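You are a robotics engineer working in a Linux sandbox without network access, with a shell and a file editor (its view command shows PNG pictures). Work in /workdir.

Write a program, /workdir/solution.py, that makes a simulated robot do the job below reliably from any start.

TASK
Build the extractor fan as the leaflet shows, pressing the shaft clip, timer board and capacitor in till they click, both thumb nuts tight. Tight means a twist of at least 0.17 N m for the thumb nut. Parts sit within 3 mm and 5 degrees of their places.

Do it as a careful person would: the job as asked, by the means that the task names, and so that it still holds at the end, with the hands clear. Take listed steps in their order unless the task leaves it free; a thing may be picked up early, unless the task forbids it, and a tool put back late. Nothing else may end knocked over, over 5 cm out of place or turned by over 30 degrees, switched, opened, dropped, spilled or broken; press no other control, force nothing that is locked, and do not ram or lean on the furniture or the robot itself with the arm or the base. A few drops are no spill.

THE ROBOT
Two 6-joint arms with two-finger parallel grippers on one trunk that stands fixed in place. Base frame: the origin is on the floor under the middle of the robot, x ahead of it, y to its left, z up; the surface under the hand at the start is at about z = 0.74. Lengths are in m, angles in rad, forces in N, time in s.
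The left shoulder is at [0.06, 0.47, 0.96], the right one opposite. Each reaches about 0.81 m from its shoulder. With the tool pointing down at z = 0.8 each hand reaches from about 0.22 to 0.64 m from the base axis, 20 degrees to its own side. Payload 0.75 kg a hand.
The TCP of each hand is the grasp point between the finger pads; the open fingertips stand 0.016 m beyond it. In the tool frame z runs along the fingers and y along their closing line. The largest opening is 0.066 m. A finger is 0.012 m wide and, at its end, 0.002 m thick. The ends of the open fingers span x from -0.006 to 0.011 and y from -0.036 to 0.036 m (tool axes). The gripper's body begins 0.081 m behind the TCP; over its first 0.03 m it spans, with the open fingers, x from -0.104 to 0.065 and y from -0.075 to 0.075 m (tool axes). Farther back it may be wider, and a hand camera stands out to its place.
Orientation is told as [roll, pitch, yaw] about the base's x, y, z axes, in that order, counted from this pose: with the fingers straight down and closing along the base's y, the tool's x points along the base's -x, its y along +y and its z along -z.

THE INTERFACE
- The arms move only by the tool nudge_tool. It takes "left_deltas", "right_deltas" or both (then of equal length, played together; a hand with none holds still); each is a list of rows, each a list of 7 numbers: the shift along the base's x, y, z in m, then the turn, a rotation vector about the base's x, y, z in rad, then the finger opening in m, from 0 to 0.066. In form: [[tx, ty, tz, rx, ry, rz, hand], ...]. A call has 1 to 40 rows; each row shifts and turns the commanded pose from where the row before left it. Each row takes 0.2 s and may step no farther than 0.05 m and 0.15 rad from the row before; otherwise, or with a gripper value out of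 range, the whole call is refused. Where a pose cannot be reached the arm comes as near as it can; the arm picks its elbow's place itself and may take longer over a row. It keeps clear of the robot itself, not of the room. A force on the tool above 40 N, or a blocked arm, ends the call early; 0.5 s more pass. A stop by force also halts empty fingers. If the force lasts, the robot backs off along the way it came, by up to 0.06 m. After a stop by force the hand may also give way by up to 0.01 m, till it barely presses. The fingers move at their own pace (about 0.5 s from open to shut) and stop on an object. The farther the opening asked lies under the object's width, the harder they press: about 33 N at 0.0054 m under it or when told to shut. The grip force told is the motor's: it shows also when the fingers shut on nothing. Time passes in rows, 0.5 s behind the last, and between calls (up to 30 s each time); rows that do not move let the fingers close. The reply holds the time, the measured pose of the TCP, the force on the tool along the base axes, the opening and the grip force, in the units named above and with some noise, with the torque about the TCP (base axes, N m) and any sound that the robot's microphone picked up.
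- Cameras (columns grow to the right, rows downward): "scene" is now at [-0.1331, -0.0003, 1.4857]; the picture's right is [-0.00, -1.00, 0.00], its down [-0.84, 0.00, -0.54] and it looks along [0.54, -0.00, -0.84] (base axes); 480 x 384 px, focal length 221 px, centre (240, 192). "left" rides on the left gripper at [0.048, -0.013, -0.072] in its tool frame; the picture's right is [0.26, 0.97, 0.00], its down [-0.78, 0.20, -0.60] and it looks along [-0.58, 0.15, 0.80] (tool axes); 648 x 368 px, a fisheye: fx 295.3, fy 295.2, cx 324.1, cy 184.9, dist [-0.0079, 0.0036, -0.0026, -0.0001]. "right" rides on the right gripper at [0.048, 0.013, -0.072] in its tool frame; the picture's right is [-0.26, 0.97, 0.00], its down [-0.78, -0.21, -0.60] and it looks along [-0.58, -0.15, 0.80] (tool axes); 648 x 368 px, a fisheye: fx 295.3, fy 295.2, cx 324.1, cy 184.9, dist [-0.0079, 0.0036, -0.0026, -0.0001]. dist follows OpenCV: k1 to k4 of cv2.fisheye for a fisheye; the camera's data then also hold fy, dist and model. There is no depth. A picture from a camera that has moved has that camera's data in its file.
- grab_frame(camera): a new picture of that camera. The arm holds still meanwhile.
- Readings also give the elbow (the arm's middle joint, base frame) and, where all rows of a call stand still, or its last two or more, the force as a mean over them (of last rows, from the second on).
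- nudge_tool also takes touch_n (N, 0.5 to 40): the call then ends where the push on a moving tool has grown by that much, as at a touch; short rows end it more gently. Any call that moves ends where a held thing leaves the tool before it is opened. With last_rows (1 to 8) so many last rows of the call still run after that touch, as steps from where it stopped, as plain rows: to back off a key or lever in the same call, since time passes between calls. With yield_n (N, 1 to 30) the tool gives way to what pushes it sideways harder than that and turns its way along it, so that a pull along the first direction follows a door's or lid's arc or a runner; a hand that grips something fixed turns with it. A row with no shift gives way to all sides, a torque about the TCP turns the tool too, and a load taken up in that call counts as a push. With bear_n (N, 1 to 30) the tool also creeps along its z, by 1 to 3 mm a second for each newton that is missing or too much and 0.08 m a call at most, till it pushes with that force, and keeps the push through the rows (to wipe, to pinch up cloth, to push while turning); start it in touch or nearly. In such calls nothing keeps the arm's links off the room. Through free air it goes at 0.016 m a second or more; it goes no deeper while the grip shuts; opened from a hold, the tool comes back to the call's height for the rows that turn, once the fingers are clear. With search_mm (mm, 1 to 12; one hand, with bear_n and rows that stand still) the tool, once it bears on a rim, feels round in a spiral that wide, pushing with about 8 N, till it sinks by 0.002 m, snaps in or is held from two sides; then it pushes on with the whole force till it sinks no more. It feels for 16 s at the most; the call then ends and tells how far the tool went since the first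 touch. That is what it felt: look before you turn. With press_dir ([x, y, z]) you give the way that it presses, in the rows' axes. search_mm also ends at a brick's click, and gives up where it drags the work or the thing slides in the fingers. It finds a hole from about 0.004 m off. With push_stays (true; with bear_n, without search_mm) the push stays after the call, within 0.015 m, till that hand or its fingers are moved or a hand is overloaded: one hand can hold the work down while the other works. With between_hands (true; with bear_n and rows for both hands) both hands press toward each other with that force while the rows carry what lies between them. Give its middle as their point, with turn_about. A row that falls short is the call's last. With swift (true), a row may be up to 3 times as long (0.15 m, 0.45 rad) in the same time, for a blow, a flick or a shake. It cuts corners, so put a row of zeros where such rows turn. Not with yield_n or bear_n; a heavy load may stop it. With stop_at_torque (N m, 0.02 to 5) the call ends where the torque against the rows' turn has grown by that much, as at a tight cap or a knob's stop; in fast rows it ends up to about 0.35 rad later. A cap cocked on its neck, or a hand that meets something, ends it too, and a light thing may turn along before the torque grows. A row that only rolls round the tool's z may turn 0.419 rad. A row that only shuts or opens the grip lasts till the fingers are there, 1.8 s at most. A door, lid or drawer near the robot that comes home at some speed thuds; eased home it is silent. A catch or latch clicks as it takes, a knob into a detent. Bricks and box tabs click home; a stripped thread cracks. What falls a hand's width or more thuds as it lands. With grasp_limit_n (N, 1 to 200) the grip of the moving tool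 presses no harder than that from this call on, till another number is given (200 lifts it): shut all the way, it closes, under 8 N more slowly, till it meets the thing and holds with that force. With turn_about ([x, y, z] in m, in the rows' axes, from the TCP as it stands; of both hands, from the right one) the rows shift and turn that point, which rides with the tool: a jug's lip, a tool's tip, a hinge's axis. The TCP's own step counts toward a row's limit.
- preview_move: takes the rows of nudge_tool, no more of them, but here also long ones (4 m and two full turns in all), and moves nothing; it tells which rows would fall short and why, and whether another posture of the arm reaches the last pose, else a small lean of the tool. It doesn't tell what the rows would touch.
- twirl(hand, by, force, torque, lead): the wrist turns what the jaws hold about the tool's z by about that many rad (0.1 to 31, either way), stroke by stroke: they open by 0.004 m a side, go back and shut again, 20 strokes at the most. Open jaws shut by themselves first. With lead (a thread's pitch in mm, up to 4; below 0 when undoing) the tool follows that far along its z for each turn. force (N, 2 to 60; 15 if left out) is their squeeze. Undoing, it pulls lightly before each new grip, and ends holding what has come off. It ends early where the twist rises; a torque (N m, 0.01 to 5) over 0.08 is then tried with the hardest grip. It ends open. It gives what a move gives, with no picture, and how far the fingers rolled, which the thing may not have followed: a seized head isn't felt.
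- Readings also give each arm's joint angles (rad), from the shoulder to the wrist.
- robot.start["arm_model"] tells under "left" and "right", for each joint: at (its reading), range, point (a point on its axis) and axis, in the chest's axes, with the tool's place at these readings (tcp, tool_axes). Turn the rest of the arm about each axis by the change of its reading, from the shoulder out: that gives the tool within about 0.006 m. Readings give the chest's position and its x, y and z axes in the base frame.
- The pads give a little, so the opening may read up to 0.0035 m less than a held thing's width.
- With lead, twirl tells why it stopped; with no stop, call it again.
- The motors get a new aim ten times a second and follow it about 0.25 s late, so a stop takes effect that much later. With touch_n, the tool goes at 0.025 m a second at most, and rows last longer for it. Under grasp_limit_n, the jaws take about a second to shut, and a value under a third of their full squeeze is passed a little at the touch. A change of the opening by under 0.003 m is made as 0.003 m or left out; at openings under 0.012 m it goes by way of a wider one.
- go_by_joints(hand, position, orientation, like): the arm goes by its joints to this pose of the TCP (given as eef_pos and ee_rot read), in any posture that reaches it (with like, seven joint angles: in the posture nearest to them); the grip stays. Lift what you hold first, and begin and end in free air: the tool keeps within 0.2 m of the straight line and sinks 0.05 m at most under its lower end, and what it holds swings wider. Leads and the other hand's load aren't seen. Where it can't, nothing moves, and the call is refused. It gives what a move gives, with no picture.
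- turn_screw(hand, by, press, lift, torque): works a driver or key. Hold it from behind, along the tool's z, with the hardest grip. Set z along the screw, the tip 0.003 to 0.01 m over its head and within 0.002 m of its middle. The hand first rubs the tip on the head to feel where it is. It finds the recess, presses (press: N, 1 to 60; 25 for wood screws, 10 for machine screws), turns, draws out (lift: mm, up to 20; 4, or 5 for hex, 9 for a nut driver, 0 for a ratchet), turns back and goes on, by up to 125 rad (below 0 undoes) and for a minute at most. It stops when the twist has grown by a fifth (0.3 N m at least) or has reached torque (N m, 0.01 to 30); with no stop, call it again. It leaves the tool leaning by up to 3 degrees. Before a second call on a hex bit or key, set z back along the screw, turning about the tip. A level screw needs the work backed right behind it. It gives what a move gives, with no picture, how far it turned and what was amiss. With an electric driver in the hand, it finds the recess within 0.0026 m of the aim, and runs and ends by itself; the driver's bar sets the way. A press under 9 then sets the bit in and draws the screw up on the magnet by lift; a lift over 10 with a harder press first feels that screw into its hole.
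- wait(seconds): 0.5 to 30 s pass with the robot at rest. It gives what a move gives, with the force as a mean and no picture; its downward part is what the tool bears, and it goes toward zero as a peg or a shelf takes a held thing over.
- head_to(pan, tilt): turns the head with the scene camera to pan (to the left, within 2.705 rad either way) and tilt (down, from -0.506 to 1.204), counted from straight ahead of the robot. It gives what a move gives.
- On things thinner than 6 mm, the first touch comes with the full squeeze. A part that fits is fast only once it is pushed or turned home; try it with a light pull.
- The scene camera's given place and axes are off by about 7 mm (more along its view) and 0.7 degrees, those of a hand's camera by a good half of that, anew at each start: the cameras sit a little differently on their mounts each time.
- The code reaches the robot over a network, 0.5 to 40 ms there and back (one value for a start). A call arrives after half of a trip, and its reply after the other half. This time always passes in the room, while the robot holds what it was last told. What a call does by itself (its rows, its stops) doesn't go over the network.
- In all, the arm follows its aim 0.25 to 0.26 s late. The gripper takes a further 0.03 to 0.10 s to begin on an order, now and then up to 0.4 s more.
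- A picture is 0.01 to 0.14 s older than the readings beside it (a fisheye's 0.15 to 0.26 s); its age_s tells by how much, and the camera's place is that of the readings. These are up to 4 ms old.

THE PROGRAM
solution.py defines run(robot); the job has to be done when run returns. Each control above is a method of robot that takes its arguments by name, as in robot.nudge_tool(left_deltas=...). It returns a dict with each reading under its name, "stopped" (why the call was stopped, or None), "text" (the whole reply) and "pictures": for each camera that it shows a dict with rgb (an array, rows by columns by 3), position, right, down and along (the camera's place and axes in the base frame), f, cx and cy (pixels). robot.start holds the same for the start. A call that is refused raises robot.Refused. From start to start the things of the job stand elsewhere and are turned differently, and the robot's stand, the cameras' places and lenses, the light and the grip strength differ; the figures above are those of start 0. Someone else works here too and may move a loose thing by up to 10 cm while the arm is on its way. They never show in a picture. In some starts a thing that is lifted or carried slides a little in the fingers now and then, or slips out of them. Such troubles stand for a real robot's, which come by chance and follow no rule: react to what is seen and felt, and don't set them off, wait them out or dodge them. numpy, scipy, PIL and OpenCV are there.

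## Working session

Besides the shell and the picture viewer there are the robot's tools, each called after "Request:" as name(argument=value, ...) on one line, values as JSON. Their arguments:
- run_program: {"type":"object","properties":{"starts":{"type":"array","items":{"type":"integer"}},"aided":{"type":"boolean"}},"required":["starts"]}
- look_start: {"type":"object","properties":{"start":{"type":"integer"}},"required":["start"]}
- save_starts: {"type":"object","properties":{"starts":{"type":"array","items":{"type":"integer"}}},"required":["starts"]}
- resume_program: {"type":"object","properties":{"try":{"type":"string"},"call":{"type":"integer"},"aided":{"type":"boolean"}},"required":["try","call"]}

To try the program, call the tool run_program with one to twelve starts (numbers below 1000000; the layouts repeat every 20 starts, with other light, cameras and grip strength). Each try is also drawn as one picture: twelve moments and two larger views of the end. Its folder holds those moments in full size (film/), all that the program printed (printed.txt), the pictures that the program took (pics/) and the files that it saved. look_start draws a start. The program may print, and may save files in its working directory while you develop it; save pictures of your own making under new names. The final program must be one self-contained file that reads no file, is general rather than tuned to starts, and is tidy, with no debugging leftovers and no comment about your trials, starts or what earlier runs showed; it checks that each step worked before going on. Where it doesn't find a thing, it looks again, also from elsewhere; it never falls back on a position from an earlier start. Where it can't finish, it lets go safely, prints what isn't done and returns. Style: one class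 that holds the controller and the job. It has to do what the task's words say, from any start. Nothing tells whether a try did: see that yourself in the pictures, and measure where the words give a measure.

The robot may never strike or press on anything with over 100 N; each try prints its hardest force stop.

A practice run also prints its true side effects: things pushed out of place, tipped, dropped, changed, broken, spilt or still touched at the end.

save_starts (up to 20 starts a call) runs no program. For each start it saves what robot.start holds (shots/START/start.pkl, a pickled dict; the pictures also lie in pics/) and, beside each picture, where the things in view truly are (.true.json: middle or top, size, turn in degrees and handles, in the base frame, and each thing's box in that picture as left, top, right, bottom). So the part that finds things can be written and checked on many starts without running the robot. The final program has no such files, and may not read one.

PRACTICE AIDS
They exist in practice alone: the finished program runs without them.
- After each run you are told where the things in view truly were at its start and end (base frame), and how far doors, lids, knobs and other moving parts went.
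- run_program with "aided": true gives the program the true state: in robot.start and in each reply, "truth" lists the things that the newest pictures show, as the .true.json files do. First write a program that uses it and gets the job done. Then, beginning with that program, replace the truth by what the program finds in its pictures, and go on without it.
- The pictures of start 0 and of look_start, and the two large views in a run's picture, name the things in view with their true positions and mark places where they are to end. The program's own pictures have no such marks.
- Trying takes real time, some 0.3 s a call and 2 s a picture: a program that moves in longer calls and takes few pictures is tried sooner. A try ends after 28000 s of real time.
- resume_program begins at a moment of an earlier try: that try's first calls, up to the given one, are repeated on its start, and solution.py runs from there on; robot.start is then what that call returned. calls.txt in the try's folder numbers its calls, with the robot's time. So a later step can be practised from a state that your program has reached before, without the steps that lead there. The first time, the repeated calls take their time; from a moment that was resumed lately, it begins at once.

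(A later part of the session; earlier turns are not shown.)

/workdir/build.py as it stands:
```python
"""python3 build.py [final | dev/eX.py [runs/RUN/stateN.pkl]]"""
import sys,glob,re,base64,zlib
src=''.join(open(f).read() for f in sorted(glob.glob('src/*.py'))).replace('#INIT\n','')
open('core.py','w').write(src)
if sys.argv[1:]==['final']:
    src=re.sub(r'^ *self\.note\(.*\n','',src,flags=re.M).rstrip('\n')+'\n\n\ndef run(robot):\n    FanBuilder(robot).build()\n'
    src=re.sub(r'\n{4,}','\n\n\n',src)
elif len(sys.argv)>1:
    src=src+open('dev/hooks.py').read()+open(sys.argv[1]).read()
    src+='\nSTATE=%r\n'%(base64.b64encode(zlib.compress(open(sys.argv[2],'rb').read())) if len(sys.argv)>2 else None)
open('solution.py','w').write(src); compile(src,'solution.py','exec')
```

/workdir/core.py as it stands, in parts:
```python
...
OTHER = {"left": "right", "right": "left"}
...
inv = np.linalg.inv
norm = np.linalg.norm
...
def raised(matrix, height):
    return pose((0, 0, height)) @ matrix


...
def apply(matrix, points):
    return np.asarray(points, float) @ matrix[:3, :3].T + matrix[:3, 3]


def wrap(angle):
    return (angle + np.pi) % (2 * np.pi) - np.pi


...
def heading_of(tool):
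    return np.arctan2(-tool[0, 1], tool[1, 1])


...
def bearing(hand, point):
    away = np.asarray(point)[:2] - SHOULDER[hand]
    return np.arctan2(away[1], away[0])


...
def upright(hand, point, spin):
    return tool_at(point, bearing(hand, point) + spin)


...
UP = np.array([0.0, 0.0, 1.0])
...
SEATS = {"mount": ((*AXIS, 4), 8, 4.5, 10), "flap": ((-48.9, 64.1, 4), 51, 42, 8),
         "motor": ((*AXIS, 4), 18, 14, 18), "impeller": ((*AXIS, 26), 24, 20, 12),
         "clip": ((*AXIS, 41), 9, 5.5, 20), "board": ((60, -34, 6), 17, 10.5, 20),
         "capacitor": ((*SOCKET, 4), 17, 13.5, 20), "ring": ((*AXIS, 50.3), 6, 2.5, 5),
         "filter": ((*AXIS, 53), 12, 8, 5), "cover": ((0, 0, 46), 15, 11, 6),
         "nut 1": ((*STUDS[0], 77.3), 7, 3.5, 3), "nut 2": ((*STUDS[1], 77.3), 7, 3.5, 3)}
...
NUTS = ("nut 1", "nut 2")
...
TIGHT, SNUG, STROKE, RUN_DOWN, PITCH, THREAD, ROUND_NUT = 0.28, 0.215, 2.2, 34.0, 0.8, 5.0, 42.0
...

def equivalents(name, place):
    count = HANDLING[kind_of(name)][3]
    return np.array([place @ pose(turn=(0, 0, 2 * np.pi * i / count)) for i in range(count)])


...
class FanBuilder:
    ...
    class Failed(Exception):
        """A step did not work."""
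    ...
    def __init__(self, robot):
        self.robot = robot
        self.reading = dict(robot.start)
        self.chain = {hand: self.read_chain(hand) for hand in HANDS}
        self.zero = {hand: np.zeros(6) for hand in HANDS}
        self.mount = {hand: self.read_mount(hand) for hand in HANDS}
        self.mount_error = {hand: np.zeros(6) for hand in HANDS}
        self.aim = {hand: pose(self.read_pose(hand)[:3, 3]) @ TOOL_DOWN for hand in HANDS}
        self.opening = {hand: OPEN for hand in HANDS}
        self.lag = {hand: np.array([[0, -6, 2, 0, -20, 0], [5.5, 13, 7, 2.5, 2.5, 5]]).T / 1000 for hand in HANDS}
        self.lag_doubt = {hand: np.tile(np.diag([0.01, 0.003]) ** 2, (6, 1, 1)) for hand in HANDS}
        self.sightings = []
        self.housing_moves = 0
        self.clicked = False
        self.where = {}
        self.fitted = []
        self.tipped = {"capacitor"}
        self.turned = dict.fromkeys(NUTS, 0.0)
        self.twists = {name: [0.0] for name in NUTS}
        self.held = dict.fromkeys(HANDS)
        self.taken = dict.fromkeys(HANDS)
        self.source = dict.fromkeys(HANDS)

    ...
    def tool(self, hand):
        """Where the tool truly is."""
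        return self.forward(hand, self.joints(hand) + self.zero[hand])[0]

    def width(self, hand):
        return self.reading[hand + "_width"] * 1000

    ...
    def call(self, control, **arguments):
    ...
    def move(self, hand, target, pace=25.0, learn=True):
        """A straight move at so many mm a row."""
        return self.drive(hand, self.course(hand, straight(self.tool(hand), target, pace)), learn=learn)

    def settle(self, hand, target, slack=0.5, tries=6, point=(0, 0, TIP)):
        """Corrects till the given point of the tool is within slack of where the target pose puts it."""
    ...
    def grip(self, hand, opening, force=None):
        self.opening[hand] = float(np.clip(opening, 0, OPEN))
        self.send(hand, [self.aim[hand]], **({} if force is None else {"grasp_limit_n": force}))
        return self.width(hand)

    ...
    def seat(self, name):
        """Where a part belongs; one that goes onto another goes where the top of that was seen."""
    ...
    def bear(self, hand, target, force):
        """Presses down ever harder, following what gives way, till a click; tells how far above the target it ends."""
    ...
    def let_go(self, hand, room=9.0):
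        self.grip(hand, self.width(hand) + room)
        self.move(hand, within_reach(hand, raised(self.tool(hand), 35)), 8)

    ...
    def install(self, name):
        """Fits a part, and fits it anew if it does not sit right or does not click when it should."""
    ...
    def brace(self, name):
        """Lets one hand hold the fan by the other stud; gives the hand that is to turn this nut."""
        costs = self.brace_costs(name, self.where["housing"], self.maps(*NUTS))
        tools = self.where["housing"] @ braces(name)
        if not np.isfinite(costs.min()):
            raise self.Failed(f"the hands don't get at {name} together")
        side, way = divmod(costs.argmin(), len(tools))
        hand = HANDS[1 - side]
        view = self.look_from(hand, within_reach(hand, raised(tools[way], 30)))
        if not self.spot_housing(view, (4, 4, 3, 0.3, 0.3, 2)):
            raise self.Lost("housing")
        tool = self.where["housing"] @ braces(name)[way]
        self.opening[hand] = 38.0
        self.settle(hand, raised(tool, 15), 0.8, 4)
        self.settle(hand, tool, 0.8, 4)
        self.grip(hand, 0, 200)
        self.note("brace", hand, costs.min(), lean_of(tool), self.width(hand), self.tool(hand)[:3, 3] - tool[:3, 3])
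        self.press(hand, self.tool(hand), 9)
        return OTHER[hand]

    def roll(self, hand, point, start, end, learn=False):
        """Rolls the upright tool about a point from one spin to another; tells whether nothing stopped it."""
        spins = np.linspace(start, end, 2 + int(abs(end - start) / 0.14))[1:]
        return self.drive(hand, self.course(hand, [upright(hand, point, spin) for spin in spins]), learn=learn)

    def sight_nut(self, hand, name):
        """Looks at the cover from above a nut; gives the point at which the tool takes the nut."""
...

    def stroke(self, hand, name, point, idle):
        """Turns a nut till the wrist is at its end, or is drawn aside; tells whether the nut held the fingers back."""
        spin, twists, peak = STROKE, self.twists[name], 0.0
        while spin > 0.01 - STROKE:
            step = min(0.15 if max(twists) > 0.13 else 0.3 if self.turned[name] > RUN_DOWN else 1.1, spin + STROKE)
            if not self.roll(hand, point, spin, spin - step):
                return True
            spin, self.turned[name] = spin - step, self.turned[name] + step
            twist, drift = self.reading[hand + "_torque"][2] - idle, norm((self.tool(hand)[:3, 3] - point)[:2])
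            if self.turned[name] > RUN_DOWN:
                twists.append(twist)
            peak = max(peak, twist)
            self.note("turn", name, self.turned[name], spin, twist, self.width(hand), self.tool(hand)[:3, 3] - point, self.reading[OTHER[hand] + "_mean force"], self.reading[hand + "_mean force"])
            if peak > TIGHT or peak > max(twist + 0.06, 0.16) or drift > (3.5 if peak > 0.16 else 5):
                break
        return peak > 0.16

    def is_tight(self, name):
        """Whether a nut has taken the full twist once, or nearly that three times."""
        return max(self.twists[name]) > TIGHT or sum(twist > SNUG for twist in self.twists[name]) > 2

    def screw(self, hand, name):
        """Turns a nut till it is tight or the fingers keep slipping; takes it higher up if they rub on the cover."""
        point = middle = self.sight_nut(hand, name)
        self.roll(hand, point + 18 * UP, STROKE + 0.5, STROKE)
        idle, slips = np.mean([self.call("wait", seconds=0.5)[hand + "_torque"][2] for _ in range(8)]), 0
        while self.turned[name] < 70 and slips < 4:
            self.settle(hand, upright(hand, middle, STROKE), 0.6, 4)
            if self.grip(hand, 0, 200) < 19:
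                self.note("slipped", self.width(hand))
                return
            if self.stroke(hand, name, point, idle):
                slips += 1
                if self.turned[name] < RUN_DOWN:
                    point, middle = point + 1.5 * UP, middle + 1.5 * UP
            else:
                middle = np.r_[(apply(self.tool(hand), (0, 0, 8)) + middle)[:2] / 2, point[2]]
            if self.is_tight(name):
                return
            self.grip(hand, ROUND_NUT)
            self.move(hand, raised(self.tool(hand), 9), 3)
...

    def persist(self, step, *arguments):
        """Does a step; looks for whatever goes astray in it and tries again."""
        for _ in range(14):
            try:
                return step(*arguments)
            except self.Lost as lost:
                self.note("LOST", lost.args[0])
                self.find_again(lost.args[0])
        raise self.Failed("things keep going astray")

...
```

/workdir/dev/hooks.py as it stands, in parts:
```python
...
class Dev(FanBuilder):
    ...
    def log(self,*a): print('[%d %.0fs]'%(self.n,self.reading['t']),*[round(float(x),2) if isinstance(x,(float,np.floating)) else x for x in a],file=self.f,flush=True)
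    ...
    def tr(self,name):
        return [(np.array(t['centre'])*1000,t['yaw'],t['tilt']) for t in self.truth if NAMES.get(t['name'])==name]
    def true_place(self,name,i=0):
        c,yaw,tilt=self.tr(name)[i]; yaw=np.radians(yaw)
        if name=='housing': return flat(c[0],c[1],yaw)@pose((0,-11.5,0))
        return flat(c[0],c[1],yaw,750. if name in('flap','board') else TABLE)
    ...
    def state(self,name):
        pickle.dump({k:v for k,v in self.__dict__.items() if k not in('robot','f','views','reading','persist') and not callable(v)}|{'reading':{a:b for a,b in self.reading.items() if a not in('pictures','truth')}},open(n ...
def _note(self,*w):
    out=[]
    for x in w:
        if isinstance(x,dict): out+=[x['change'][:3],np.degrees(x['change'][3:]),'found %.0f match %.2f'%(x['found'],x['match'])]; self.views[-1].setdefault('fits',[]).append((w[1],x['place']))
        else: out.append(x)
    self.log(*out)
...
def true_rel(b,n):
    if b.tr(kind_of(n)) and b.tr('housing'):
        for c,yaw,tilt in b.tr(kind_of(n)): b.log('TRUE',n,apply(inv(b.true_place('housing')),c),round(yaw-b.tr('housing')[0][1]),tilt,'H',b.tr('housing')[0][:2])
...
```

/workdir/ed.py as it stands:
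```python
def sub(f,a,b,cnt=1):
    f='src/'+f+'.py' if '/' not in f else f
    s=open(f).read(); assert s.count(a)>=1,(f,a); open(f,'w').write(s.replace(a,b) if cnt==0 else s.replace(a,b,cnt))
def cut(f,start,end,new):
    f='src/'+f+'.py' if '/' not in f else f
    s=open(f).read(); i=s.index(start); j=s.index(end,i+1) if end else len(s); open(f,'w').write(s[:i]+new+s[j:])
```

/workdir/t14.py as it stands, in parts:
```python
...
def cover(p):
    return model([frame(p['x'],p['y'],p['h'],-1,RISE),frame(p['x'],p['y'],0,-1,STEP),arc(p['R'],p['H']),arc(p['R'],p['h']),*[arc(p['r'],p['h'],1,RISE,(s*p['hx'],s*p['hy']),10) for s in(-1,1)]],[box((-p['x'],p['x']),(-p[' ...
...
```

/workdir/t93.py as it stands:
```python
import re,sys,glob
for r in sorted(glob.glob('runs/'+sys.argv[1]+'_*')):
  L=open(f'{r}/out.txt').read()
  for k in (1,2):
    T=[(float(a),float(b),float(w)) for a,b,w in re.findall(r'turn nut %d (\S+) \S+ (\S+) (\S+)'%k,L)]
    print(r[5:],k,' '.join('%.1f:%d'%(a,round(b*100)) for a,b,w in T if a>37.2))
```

```bash
cd /workdir && cat dev/e74.py; cat dev/hooks.py; for r in runs/054_*; do echo $r; grep -v "spot\|lower\|bear\|hold" $r/out.txt | tail -40 | cut -c1-170; break; done
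```

```text
def nut_state(b,name):
    for cam in ('left','right'):
        r=b.robot.grab_frame(camera=cam); b.n+=1; b.truth=r.get('truth',[])
        if b.tr('nut') and b.tr('housing'):
            for c,yaw,tilt in b.tr('nut'):
                p=apply(inv(b.true_place('housing')),c)
                if norm(p[:2]-SEATS[name][0][:2])<5: return p,round(yaw-b.tr('housing')[0][1]),b.tr('housing')[0][1]
def watch(b):
    def note(*w):
        _note(b,*w)
        if w[0]=='turn' and (w[2]>36.9 or w[2]<1.2): b.log('   true',nut_state(b,w[1]))
        if w[0]=='brace': b.log('   true0',[nut_state(b,n) for n in NUTS])
    b.note=note
def spin(b,h,a):
    z=b.aim[h][:3,2]; k=int(abs(a)/0.41)+1; o=b.opening[h]/1000
    rows=[[0.,0.,0.,*map(float,z*a/k),o]]*k+[[0.]*6+[o]]*2
    r=b.call('nudge_tool',**{h+'_deltas':rows}); b.aim[h]=b.aim[h]@pose(turn=(0,0,a))
    if r['stopped']: b.resync(h)
def ang(b,n):
    if b.tr('nut') and b.tr('housing'):
        for c,yaw,tilt in b.tr('nut'):
            p=apply(inv(b.true_place('housing')),c)
            if norm(p[:2]-SEATS[n][0][:2])<5: return round(p[2]),round(yaw-b.tr('housing')[0][1])%360,tilt
def fast(b,h,n,P,count,sign):
    for i in range(count):
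        b.settle(h,upright(h,P[0],sign*STROKE),0.8,2)
        if b.grip(h,0,200)<19: raise b.Failed('lost nut')
        spin(b,h,sign*2*STROKE); P[0]=np.r_[(apply(b.tool(h),(0,0,8))+P[0])[:2]/2,P[0][2]]
        b.grip(h,ROUND_NUT)
        if i<count-1 or sign>0: spin(b,h,-sign*2*STROKE)
def cur(b,h,P): return wrap(heading_of(b.tool(h))-bearing(h,P[0]))
def ramp(b,h,n,P,idle,tag):
    out=[]; t=35.2; peak=0
    for s in range(4):
        b.settle(h,upright(h,P[0],STROKE),0.6,3); b.grip(h,0,200); c=STROKE
        while c>0.01-STROKE:
            step=min(0.15 if peak>0.11 else 0.3 if t>36 else 1.1,c+STROKE); b.roll(h,P[0],c,c-step); c-=step; t+=step
            w=b.reading[h+'_torque'][2]-idle; peak=max(peak,w)
            if t>36.5: out.append('%.1f:%d@%s'%(t,round(w*100),(ang(b,n) or [0,'?'])[1]))
            if w>0.2: out.append('('+','.join('%d'%round(100*(b.call('wait',seconds=0.5)[h+'_torque'][2]-idle)) for _ in range(3))+')')
            if peak>0.3 or peak>max(w+0.08,0.2) or norm((b.tool(h)[:3,3]-P[0])[:2])>4.5: break
        b.grip(h,ROUND_NUT)
        if peak>0.2: break
        spin(b,h,cur(b,h,P)-STROKE)
    b.log('RAMP',tag,' '.join(out))
def experiment(b):
    b.persist(b.find_parts); b.persist(b.place_housing)
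    cover=b.where['cover'][0,3]*1000%2<1
    if cover: b.persist(b.install,'cover')
    n='nut 1'; b.persist(b.install,n); h=b.brace(n); P=[b.sight_nut(h,n)]; b.log('COVER',cover,h)
    b.roll(h,P[0]+18*UP,STROKE+0.5,STROKE); idle=np.mean([b.call('wait',seconds=0.5)[h+'_torque'][2] for _ in range(10)])
    for v in '0ABDC':
        if v!='0':
            spin(b,h,cur(b,h,P)+STROKE); fast(b,h,n,P,10,-1)
        T=upright(h,P[0],STROKE); b.settle(h,T,0.6,4); b.log(v,'before',ang(b,n)); b.grip(h,0,200); b.log(v,'gripped',ang(b,n),b.width(h))
        if v in 'ABC':
            T=b.tool(h); b.settle(h,raised(T,2.5),0.5,3); b.log(v,'lifted',ang(b,n),b.load(h))
        if v=='A':
            b.press(h,T,8); b.log('pressed',b.load(h),ang(b,n)); spin(b,h,2*STROKE); b.press(h,b.tool(h),1,2,8)
        elif v=='B':
            b.drive(h,b.course(h,[upright(h,T[:3,3]+z*UP,s) for z,s in zip(np.linspace(2.5,-1.5,33),np.linspace(STROKE,-STROKE,33))]),learn=False)
        else:
            if v=='C': b.grip(h,ROUND_NUT); b.settle(h,T,0.6,4); b.grip(h,0,200)
            for i in range(4): b.roll(h,P[0],STROKE-1.1*i,STROKE-1.1*i-1.1)
        b.log(v,'first',ang(b,n),b.load(h)); b.grip(h,ROUND_NUT); b.move(h,raised(b.tool(h),2),3); spin(b,h,-2*STROKE)
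        fast(b,h,n,P,7,1); ramp(b,h,n,P,idle,v)
    spin(b,h,cur(b,h,P)-1.0); b.settle(h,upright(h,P[0],1.0),0.6,3)
    r=b.call('twirl',hand=h,by=2.0,force=33,torque=0.3,lead=0.8); b.log('TWIRL',ang(b,n),r['stopped'])

import pickle, time, traceback
np.set_printoptions(precision=2,suppress=True,linewidth=220)
NAMES={'fan housing':'housing','draught flap':'flap','rubber motor mount':'mount','fan motor':'motor','blue impeller':'impeller','grey inlet ring':'ring','round lint filter':'filter','grille cover':'cover','red shaft clip':'clip','timer board':'board','capacitor':'capacitor','thumb nut':'nut','small slotted holder':'holder','leaflet':'leaflet'}
class Dev(FanBuilder):
    def __init__(self,robot):
        self.f=open('out.txt','w'); self.n=0; self.views=[]; self.truth=robot.start.get('truth',[]); self.t0=time.process_time()
        super().__init__(robot)
    def log(self,*a): print('[%d %.0fs]'%(self.n,self.reading['t']),*[round(float(x),2) if isinstance(x,(float,np.floating)) else x for x in a],file=self.f,flush=True)
    def call(self,control,**k):
        r=super().call(control,**k); self.n+=1
        if control=='grab_frame': self.pic={a:b for a,b in r['pictures'][k['camera']].items() if a!='rgb'}
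        if r.get('truth'): self.truth=r['truth']
        if control!='grab_frame':
            odd=[l for l in r['text'].split('\n') if l and not l.startswith(('t:','left_','right_','chest','head','left joints','right joints'))]
            if odd or r['stopped']: self.log('  !!',control,r['stopped'],odd)
        return r
    def look(self,hand,*a,**k):
        v=super().look(hand,*a,**k); v['n']=self.n; v['pic']=self.pic; v['read']={a:b for a,b in self.reading.items() if a.startswith(hand)}
        import copy
        self.views.append({**{a:b for a,b in v.items() if a not in('features','fingers','rgb','tints','shown')},'jpg':cv2.imencode('.png',v['rgb'])[1],'truth':self.truth,'where':copy.deepcopy(self.where),'held':copy.deepcopy(self.held),'fitted':list(self.fitted)})
        return v
    def tr(self,name):
        return [(np.array(t['centre'])*1000,t['yaw'],t['tilt']) for t in self.truth if NAMES.get(t['name'])==name]
    def true_place(self,name,i=0):
        c,yaw,tilt=self.tr(name)[i]; yaw=np.radians(yaw)
        if name=='housing': return flat(c[0],c[1],yaw)@pose((0,-11.5,0))
        return flat(c[0],c[1],yaw,750. if name in('flap','board') else TABLE)
    def save(self):
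        self.log('cpu',time.process_time()-self.t0)
        pickle.dump(self.views[85:170],open('views2.pkl','wb')); pickle.dump(self.views[170:],open('views3.pkl','wb'))
        pickle.dump(dict(views=self.views[:85],zero=self.zero,merr=self.mount_error,mount=self.mount,lag=self.lag,chain=self.chain),open('views.pkl','wb'))
    def state(self,name):
        pickle.dump({k:v for k,v in self.__dict__.items() if k not in('robot','f','views','reading','persist') and not callable(v)}|{'reading':{a:b for a,b in self.reading.items() if a not in('pictures','truth')}},open(name,'wb'))
def _note(self,*w):
    out=[]
    for x in w:
        if isinstance(x,dict): out+=[x['change'][:3],np.degrees(x['change'][3:]),'found %.0f match %.2f'%(x['found'],x['match'])]; self.views[-1].setdefault('fits',[]).append((w[1],x['place']))
        else: out.append(x)
    self.log(*out)
Dev.note=_note
def calib(b,h):
    H=b.where['housing']; c=H[:3,3]; az=bearing(h,c)
    for dh,lean,back,z in ((0,0.1,40,170),(0.9,0.0,20,140),(-0.9,0.0,20,140),(0,0.5,110,130),(0.7,0.45,90,150),(-0.7,0.45,90,150),(1.9,0,10,140),(-1.9,0,10,140)):
        hd=az+dh; T0=tool_at(c+[0,0,z]-back*np.array([np.cos(hd),np.sin(hd),0]),hd,lean); T=within_reach(h,T0)
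        if not np.isfinite(strain(h,T[None])[0]) or (norm(T-T0)>60 and abs(dh)>1): continue
        b.travel(h,T); v=b.look(h); n=sum(s['hand']==h for s in b.sightings)
        ok=b.sight_housing(v,(10,10,6,3,3,3) if n<3 else (3,3,3,1,1,1),3000 if n<3 else 600)
        if not ok: b.log('sight failed',dh,lean)
    b.log(h,b.zero[h]*1000,b.mount_error[h][:3],b.mount_error[h][3:]*1000,b.where['housing'][:2,3],norm(b.calibrate(),axis=1))
def take_truth(b):
    for n in NAMES.values():
        for i,(c,yaw,tilt) in enumerate(b.tr(n)):
            if n=='leaflet': continue
            T=b.true_place(n,i)
            if n=='capacitor': T=T@pose((0,0,12.5),(0,np.pi/2,0))@pose((0,0,-27))
            if n=='board': T=T@pose((-5.5,0,0),(0,0.02,0))
            k=n
            if n=='nut': k='nut 1' if 'nut 1' not in b.where or norm(b.where['nut 1'][:2,3]-T[:2,3])<5 else 'nut 2'
            b.where.setdefault(k,T)
def aided_start(b):
    take_truth(b)
    for h in HANDS: b.park(h)
    for h in HANDS:
        for y in(100,400):
            b.travel(h,tool_at((380,y if h=='left' else -y,1020),0,0.2)); b.look(h); take_truth(b)
        b.park(h)
    b.log(sorted(b.where))
def run(robot):
    if STATE:
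        import base64,zlib
        b=Dev.__new__(Dev); d=pickle.loads(zlib.decompress(base64.b64decode(STATE)))
        b.tipped={'capacitor'}; b.__dict__.update(d); b.robot=robot; b.f=open('out.txt','w'); b.views=[]; b.reading={**d.get('reading',{}),**robot.start}; b.t0=time.process_time()
        if 'left_eef_pos' not in b.reading: b.reading.update(robot.wait(seconds=0.5)); b.n+=1
    else: b=Dev(robot)
    try: experiment(b)
    except Exception: b.log(traceback.format_exc()); print('EXC',traceback.format_exc()[-300:])
    b.state(f'state{b.n}.pkl'); b.save()
def true_rel(b,n):
    if b.tr(kind_of(n)) and b.tr('housing'):
        for c,yaw,tilt in b.tr(kind_of(n)): b.log('TRUE',n,apply(inv(b.true_place('housing')),c),round(yaw-b.tr('housing')[0][1]),tilt,'H',b.tr('housing')[0][:2])
MID={'housing':(0,11.5,42),'flap':(0,0,31),'mount':(0,0,8.6),'motor':(0,0,23),'impeller':(0,0,10.5),'ring':(0,0,7),'filter':(0,0,7),'cover':(0,0,20.4),'clip':(0,0,6),'board':(5.6,0,29),'capacitor':(0,0,27),'nut':(0,0,7)}
def _check(self,hand,view):
    FanBuilder.check_hold(self,hand,view)
    view=self.views[-1]; n,hold=self.held[hand]; P=view['tool']@hold; c=apply(P,MID[kind_of(n)]); T=self.tr(kind_of(n))
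    if T:
        t=min(T,key=lambda t:norm(t[0]-c)); e=c-t[0]
        if n!='housing' and self.tr('housing') and norm(c[:2]-self.where['housing'][:2,3])<130:
            F=dict(self.views[-1].get('fits',[])); e[:2]-=(apply(self.where['housing'],MID['housing'])-self.tr('housing')[0][0])[:2]
        else: e[:2]=0
        self.log('inhand',n,'below tcp',view['tool'][2,3]-t[0][2],'tilt',t[2],np.degrees(tilt_of(P)),'err',e,'w',self.width(hand))
Dev.check_hold=_check
runs/054_start1010
[116 256s] study right 0.9 0 29
[118 259s] study right 1.9 0 30
[118 259s] calibrated [0.87 1.35 1.28 2.82 1.75 2.34 2.06 0.91 1.09 1.58 1.32 1.62 3.41 2.36 2.43 2.2  1.93 1.82 2.63 1.55 1.52 2.57 2.38 0.84 2.43 0.93 1.4  1.68 2.98 1.
[118 259s] route nut 1 left 0 1.68 [369.83 208.52 817.3 ] True
[131 281s] grip nut 1 22.7 25.9 [-0.34  0.67  0.01 -0.   -0.   -0.01]
[133 283s] inhand nut 1 below tcp 12.57 tilt 0 0.33 err [0.   0.   0.76] w 22.7
[135 287s] inhand nut 1 below tcp 12.01 tilt 0 0.23 err [-0.06  0.15  0.22] w 22.7
[143 295s] inhand nut 1 below tcp 11.86 tilt 0 0.17 err [-0.74 -0.35  0.12] w 22.7
[154 309s] inserted nut 1 [0. 0. 0.] -0.03
[157 314s] pressed nut 1 -0.13 False
[161 318s] seated nut 1 [ 0.17  0.51 -0.06] 0.2
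[173 338s] brace right 0.14 0.4 4.0 [-0.89  0.46 -1.21]
[177 352s] COVER False left
[192 369s] 0 before (84, 170, 0)
[193 370s] 0 gripped (84, 169, 0) 22.0
[197 380s] 0 first (83, 277, 0) 0.24
[263 490s] RAMP 0 36.6:2@231 36.9:1@214 37.2:0@196 37.5:5@179 37.8:23@162 (22,19,21) 37.9:26@155 (21,23,22) 38.1:24@155 (21,23,25) 38.2:2@155
[325 603s] A before (84, 128, 0)
[326 604s] A gripped (84, 125, 0) 22.0
[328 607s] A lifted (86, 125, 0) -0.79
[329 608s] pressed 13.57 (84, 126, 0)
[331 613s] A first (83, 235, 0) 4.31
[387 712s] RAMP A 36.6:4@195 36.9:-2@178 37.2:1@161 37.5:-1@143 37.8:13@127 37.9:21@119 (19,23,23) 38.1:28@111 (23,23,21) 38.2:27@110 (25,21,21) 38.4:3@110
[441 818s] B before (84, 90, 0)
[442 819s] B gripped (84, 90, 0) 22.0
[444 821s] B lifted (86, 89, 0) -0.95
[445 828s] B first (83, 198, 0) 2.0
[510 939s] RAMP B 36.6:2@158 36.9:0@141 37.2:-1@124 37.5:-2@106 37.8:5@89 38.1:-1@72 38.4:-2@55 38.7:-4@37 39.0:8@20 39.3:25@5 (24,19,20) 39.4:30@359 (26,27,26)
[567 1048s] D before (84, 345, 0)
[568 1050s] D gripped (84, 343, 0) 22.0
[572 1060s] D first (83, 92, 0) 2.73
[634 1166s] RAMP D 36.6:3@51 36.9:2@34 37.2:1@17 37.5:4@359 37.8:12@343 37.9:22@335 (22,20,19) 38.1:30@329 (26,22,24)
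[692 1277s] C before (84, 308, 0)
[693 1279s] C gripped (84, 308, 0) 22.0
[695 1281s] C lifted (86, 309, 0) -0.94
[705 1298s] C first (83, 58, 0) -0.52
[770 1407s] RAMP C 36.6:3@15 36.9:-1@357 37.2:4@341 37.5:3@323 37.8:17@307 37.9:24@299 (21,22,20) 38.1:25@293 (26,22,21) 38.2:24@292 (21,20,24) 38.4:8@293
[775 1429s]   !! twirl the grip shut on nothing ['fingers rolled: 0.803', 'strokes: 1', 'stopped: the grip shut on nothing']
[775 1429s] TWIRL (79, 294, 0) the grip shut on nothing
[775 1429s] cpu 58.19
```

```bash
cd /workdir && python3 t93.py 048 | cut -c1-200; diff src_048/f_job.py src/f_job.py; diff src_048/cc_parts.py src/cc_parts.py; grep -h "RAMP\|COVER\|before" runs/054_start1014/out.txt runs/054_start120/out.txt runs/054_start136/out.txt | cut -c1-260
```

```text
048_start1000 1 37.3:1 37.6:8 37.9:29
048_start1000 2 37.3:2 37.6:12 37.9:11 38.2:22 38.4:23 38.5:7 38.6:21 38.8:12 39.0:19 39.1:2 39.2:19 39.4:15 39.5:4 39.7:17 39.9:5 40.0:20 40.1:9 40.3:23 40.5:13
048_start1001 1 37.3:6 37.6:8 37.9:8 38.2:31
048_start1001 2 37.3:3 37.6:2 37.9:21 38.0:22 38.2:30
048_start1002 1 37.3:5 37.6:5 37.9:20 38.0:28
048_start1002 2 37.4:6 37.7:7 38.0:10 38.3:14 38.5:11 38.5:12 38.6:14 38.8:16 39.0:20 39.1:22 39.2:20 39.4:14 39.5:21 39.7:27 39.9:30
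048_start1003 1 37.3:8 37.6:13 37.9:27 38.0:26 38.2:11 38.4:23 38.5:26 38.6:22 38.8:18
048_start1003 2 37.3:4 37.6:15 37.8:23 37.9:26 38.0:25 38.2:8
048_start1004 1 37.3:1 37.6:7 37.9:17 38.0:7 38.2:0 38.4:7 38.5:20 38.6:20 38.8:10 39.0:5 39.1:38
048_start1004 2 37.3:6 37.6:9 37.9:13 38.0:4 38.2:25 38.4:33
048_start1005 1 37.3:3 37.6:8 37.9:25 38.0:26 38.2:14 38.4:9 38.5:30
048_start1005 2 37.3:2 37.6:3 37.9:20 38.0:25 38.2:37
048_start1006 1 37.3:0 37.6:6 37.9:6 38.2:28
048_start1006 2 37.3:1 37.6:8 37.9:5 38.2:14 38.4:17 38.5:21 38.6:23 38.8:21 39.0:26 39.1:21 39.2:27 39.4:32
048_start1008 1 
048_start1008 2 37.3:1 37.6:11 37.9:32
048_start1009 1 37.3:8 37.6:23 37.8:29
048_start1009 2 37.3:4 37.6:2 37.9:8 38.2:10 38.5:10 38.8:19 39.0:16 39.1:23 39.2:26 39.4:23 39.5:25 39.6:31
048_start1010 1 37.3:1 37.6:6 37.9:11 38.2:8 38.5:16 38.6:20 38.8:15 39.0:17 39.1:8 39.2:8 39.4:3 39.5:22 39.7:18 39.9:5 40.0:2 40.1:-13 40.3:21 40.5:21 40.6:26 40.8:18 40.9:20 41.0:14 41.2:3 41.4:18 
048_start1010 2 37.3:0 37.6:3 37.9:16 38.0:27 38.2:26 38.4:2 38.5:10 38.6:13 38.8:25 39.0:17
048_start1014 1 37.3:4 37.6:10 37.9:8 38.2:9 38.5:16 38.6:17 38.8:21 39.0:18 39.1:18 39.2:21 39.4:21 39.5:26 39.6:25 39.8:26 39.9:19
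048_start1014 2 37.3:6 37.6:18 37.8:21 37.9:14 38.0:1 38.2:13 38.4:13 38.5:-2 38.6:12 38.8:23 39.0:-3 39.1:0 39.2:14 39.4:24 39.5:25 39.7:8
048_start1015 1 37.3:8 37.6:7 37.9:25 38.0:28
048_start1015 2 37.3:4 37.6:9 37.9:21 38.0:30
198c198
<         return apply(self.where["housing"], SEATS[name][0]) + 14.5 * UP
---
>         return apply(self.where["housing"], SEATS[name][0]) + 17 * UP
204c204
<             step = min(0.15 if max(twists) > 0.13 else 0.3 if self.turned[name] > 32 else 1.1, spin + STROKE)
---
>             step = min(0.15 if max(twists) > 0.13 else 0.3 if self.turned[name] > RUN_DOWN else 1.1, spin + STROKE)
208,211c208,213
<             twists.append(self.reading[hand + "_torque"][2] - idle)
<             peak, drift = max(peak, twists[-1]), norm((self.tool(hand)[:3, 3] - point)[:2])
<             self.note("turn", name, self.turned[name], spin, twists[-1], self.width(hand), self.tool(hand)[:3, 3] - point, self.reading[OTHER[hand] + "_mean force"])
<             if peak > TIGHT or peak > max(twists[-1] + 0.06, 0.16) or drift > (3.5 if peak > 0.16 else 5):
---
>             twist, drift = self.reading[hand + "_torque"][2] - idle, norm((self.tool(hand)[:3, 3] - point)[:2])
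>             if self.turned[name] > RUN_DOWN:
>                 twists.append(twist)
>             peak = max(peak, twist)
>             self.note("turn", name, self.turned[name], spin, twist, self.width(hand), self.tool(hand)[:3, 3] - point, self.reading[OTHER[hand] + "_mean force"], self.reading[hand + "_mean force"])
>             if peak > TIGHT or peak > max(twist + 0.06, 0.16) or drift > (3.5 if peak > 0.16 else 5):
220c222
<         """Turns a nut, stroke by stroke, till it is tight or the fingers keep slipping."""
---
>         """Turns a nut till it is tight or the fingers keep slipping; takes it higher up if they rub on the cover."""
230a233,234
>                 if self.turned[name] < RUN_DOWN:
>                     point, middle = point + 1.5 * UP, middle + 1.5 * UP
41c41,43
< TIGHT, SNUG, STROKE, PITCH, THREAD, ROUND_NUT = 0.28, 0.215, 2.2, 0.8, 5.0, 42.0
---
> # The nuts: twists (N m), the wrist's roll to either side and the turn before which none can be home (rad), then the
> # thread's pitch and length and the fingers' opening round a nut.
> TIGHT, SNUG, STROKE, RUN_DOWN, PITCH, THREAD, ROUND_NUT = 0.28, 0.215, 2.2, 34.0, 0.8, 5.0, 42.0
[217 413s] COVER True left
[231 428s] 0 before (84, 134, 0)
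[299 548s] RAMP 0 36.6:7@221 36.9:3@204 37.2:6@187 37.5:5@169 37.8:14@153 37.9:23@145 (12,12,13) 38.1:30@138 (17,16,12) 38.2:37@133 (18,16,15)
[355 654s] A before (84, 115, 0)
[420 768s] RAMP A 36.6:5@184 36.9:10@168 37.2:5@150 37.5:8@132 37.8:11@115 38.1:24@105 (18,15,10) 38.2:21@103 (16,10,7) 38.4:7@104
[188 375s] COVER False right
[203 392s] 0 before (84, 151, 0)
[265 503s] RAMP 0 36.6:4@229 36.9:4@211 37.2:3@193 37.5:5@176 37.8:24@159 (21,20,19) 37.9:27@151 (23,25,21) 38.1:37@151 (38,36,35)
[322 610s] A before (84, 148, 0)
[391 728s] RAMP A 36.6:-2@227 36.9:5@210 37.2:0@193 37.5:5@175 37.8:5@158 38.1:21@141 (18,20,19) 38.2:25@134 (25,20,22) 38.4:27@131 (25,25,26) 38.5:1@131
[448 834s] B before (84, 123, 0)
[522 963s] RAMP B 36.6:1@190 36.9:0@174 37.2:8@157 37.5:3@140 37.8:6@123 38.1:4@106 38.4:3@88 38.7:4@71 39.0:5@54 39.3:22@37 (19,21,20) 39.4:25@29 (27,27,24) 39.6:35@28 (35,34,35)
[581 1071s] D before (84, 16, 0)
[648 1190s] RAMP D 36.6:4@85 36.9:4@67 37.2:6@51 37.5:4@33 37.8:9@16 38.1:26@359 (24,22,22) 38.2:36@353 (37,34,37)
[705 1296s] C before (84, 340, 0)
[780 1423s] RAMP C 36.6:3@48 36.9:3@31 37.2:2@14 37.5:4@357 37.8:14@340 37.9:27@331 (26,17,19) 38.1:24@323 (21,24,22) 38.2:41@323 (34,35,31)
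[348 701s] COVER True right
[363 717s] 0 before (84, 8, 0)
[489 931s] RAMP 0 36.6:0@144 36.9:-5@144 37.2:-4@144 37.5:2@144 37.8:-2@144 38.1:-2@144 38.4:1@144 38.7:3@144 39.0:-2@144 39.3:1@144 39.6:-5@144 39.9:2@114 40.2:0@114 40.5:-2@114 40.8:1@114 41.1:2@114 41.4:-3@114 41.7:1@114 42.0:0@114 42.3:2@114 42.6:0@114 42.
```

```bash
cd /workdir && cp -r src src_053 && cat > ch1.py <<'EOF'
from ed import *
cut('f_job','    def stroke(self','    def persist(self','''    def stroke(self, hand, name, point, idle):
        """Turns a nut till the wrist is at its end, the twist at its goal or the fingers slip; gives the top twist."""
        spin, peak, twists = STROKE, 0.0, self.twists[name]
        while spin > 0.01 - STROKE:
            step = 1.1 if self.turned[name] < RUN_DOWN else 0.15 if twists or peak > 0.13 else 0.3
            step = min(step, spin + STROKE)
            if not self.roll(hand, point, spin, spin - step):
                return max(peak, SNUG)
            spin, self.turned[name] = spin - step, self.turned[name] + step
            twist, drift = self.reading[hand + "_torque"][2] - idle, norm((self.tool(hand)[:3, 3] - point)[:2])
            peak = max(peak, twist)
            self.note("turn", name, self.turned[name], spin, twist, self.width(hand), self.tool(hand)[:3, 3] - point, self.reading[OTHER[hand] + "_mean force"], self.reading[hand + "_mean force"])
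            if peak > twist_goal(len(twists)) or peak > max(twist + 0.06, SNUG) or drift > (3.5 if peak > SNUG else 5):
                break
        return peak

    def is_tight(self, name):
        """Whether the last firm stroke on a nut reached its goal."""
        twists = self.twists[name]
        return bool(twists) and twists[-1] > twist_goal(len(twists) - 1)

    def screw(self, hand, name):
        """Turns a nut till it is tight or the fingers keep slipping; takes it higher up if they rub on the cover."""
        point = middle = self.sight_nut(hand, name)
        self.roll(hand, point + 18 * UP, STROKE + 0.5, STROKE)
        idle, slips = np.mean([self.call("wait", seconds=0.5)[hand + "_torque"][2] for _ in range(8)]), 0
        while self.turned[name] < 70 and slips < 4:
            self.settle(hand, upright(hand, middle, STROKE), 0.6, 4)
            if self.grip(hand, 0, 200) < 19:
                self.note("slipped", self.width(hand))
                return
            twist = self.stroke(hand, name, point, idle)
            slips += twist >= SNUG
            if twist < SNUG:
                middle = np.r_[(apply(self.tool(hand), (0, 0, 8)) + middle)[:2] / 2, point[2]]
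            elif self.turned[name] < RUN_DOWN:
                point, middle = point + 1.5 * UP, middle + 1.5 * UP
            else:
                self.twists[name].append(twist)
                self.note("firm", name, np.array(self.twists[name]))
            if self.is_tight(name):
                return
            self.grip(hand, ROUND_NUT)
            self.move(hand, raised(self.tool(hand), 9), 3)
            self.roll(hand, middle + 9 * UP, wrap(heading_of(self.tool(hand)) - bearing(hand, point)), STROKE, True)

    def fasten(self, name):
        """Puts a thumb nut on its stud and screws it tight while the other hand holds the fan."""
        for _ in range(4):
            self.install(name)
            hand = self.brace(name)
            try:
                self.screw(hand, name)
            finally:
                for each in (hand, OTHER[hand]):
                    self.let_go(each, 14)
                self.where[name] = self.seat(name)
            self.note("tightened", name, np.array(self.twists[name]), max(self.twists[name], default=0))
            if self.is_tight(name):
                return

    def check_nuts(self):
        for name in NUTS:
            if max(self.twists[name], default=0) < TIGHT:
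                raise self.Failed(f"{name} did not take a twist of {TIGHT} N m")

''')
sub('f_job','''        self.grip(hand, 0, 200)
        self.note("brace"''','''        self.grip(hand, 0, 4 if set(NUTS) <= set(self.fitted) else 200)
        self.bear(hand, tool, 6)
        self.note("brace"''')
sub('f_job','''"""Lets one hand hold the fan by the other stud; gives the hand that is to turn this nut."""''','''"""Holds the fan by the other stud, softly if a nut is on that; gives the hand that is to turn this nut."""''')
sub('cc_parts','TIGHT, SNUG, STROKE, RUN_DOWN, PITCH, THREAD, ROUND_NUT = 0.28, 0.215,','TIGHT, SNUG, STROKE, RUN_DOWN, PITCH, THREAD, ROUND_NUT = 0.2, 0.16,')
sub('cc_parts','def equivalents(name, place):','''def twist_goal(count):
    """The twist at which to stop after so many firm strokes: first more than most grips hold, then ever less."""
    return max(0.42 - 0.07 * count, TIGHT)


def equivalents(name, place):''')
sub('d_robot','self.twists = {name: [0.0] for name in NUTS}','self.twists = {name: [] for name in NUTS}')
EOF
PYTHONPATH=. python3 ch1.py
cat > dev/e75.py <<'EOF'
def nut_state(b,name):
    for cam in ('left','right'):
        r=b.robot.grab_frame(camera=cam); b.n+=1; b.truth=r.get('truth',[])
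        if b.tr('nut') and b.tr('housing'):
            for c,yaw,tilt in b.tr('nut'):
                p=apply(inv(b.true_place('housing')),c)
                if norm(p[:2]-SEATS[name][0][:2])<5: return p,round(yaw-b.tr('housing')[0][1])%360,b.tr('housing')[0][1]
def watch(b):
    def note(*w):
        _note(b,*w)
        if w[0] in('firm','tightened'): b.log('   true',w[0],nut_state(b,w[1]),nut_state(b,'nut 1') if w[1]=='nut 2' else '')
        if w[0]=='brace': b.log('   true0',[nut_state(b,n) for n in NUTS if n in b.fitted])
    b.note=note
def experiment(b):
    watch(b)
    b.persist(b.find_parts); b.persist(b.place_housing); b.persist(b.install,'cover')
    for n in NUTS:
        b.log('===== fasten',n); b.state(f'state{b.n}.pkl'); b.persist(b.fasten,n); true_rel(b,n)
EOF
python3 build.py dev/e75.py && sed -n '/def brace(/,/def roll/p' core.py
```

```text
    def brace(self, name):
        """Holds the fan by the other stud, softly if a nut is on that; gives the hand that is to turn this nut."""
        costs = self.brace_costs(name, self.where["housing"], self.maps(*NUTS))
        tools = self.where["housing"] @ braces(name)
        if not np.isfinite(costs.min()):
            raise self.Failed(f"the hands don't get at {name} together")
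        side, way = divmod(costs.argmin(), len(tools))
        hand = HANDS[1 - side]
        view = self.look_from(hand, within_reach(hand, raised(tools[way], 30)))
        if not self.spot_housing(view, (4, 4, 3, 0.3, 0.3, 2)):
            raise self.Lost("housing")
        tool = self.where["housing"] @ braces(name)[way]
        self.opening[hand] = 38.0
        self.settle(hand, raised(tool, 15), 0.8, 4)
        self.settle(hand, tool, 0.8, 4)
        self.grip(hand, 0, 4 if set(NUTS) <= set(self.fitted) else 200)
        self.bear(hand, tool, 6)
        self.note("brace", hand, costs.min(), lean_of(tool), self.width(hand), self.tool(hand)[:3, 3] - tool[:3, 3])
        self.press(hand, self.tool(hand), 9)
        return OTHER[hand]

    def roll(self, hand, point, start, end, learn=False):
```

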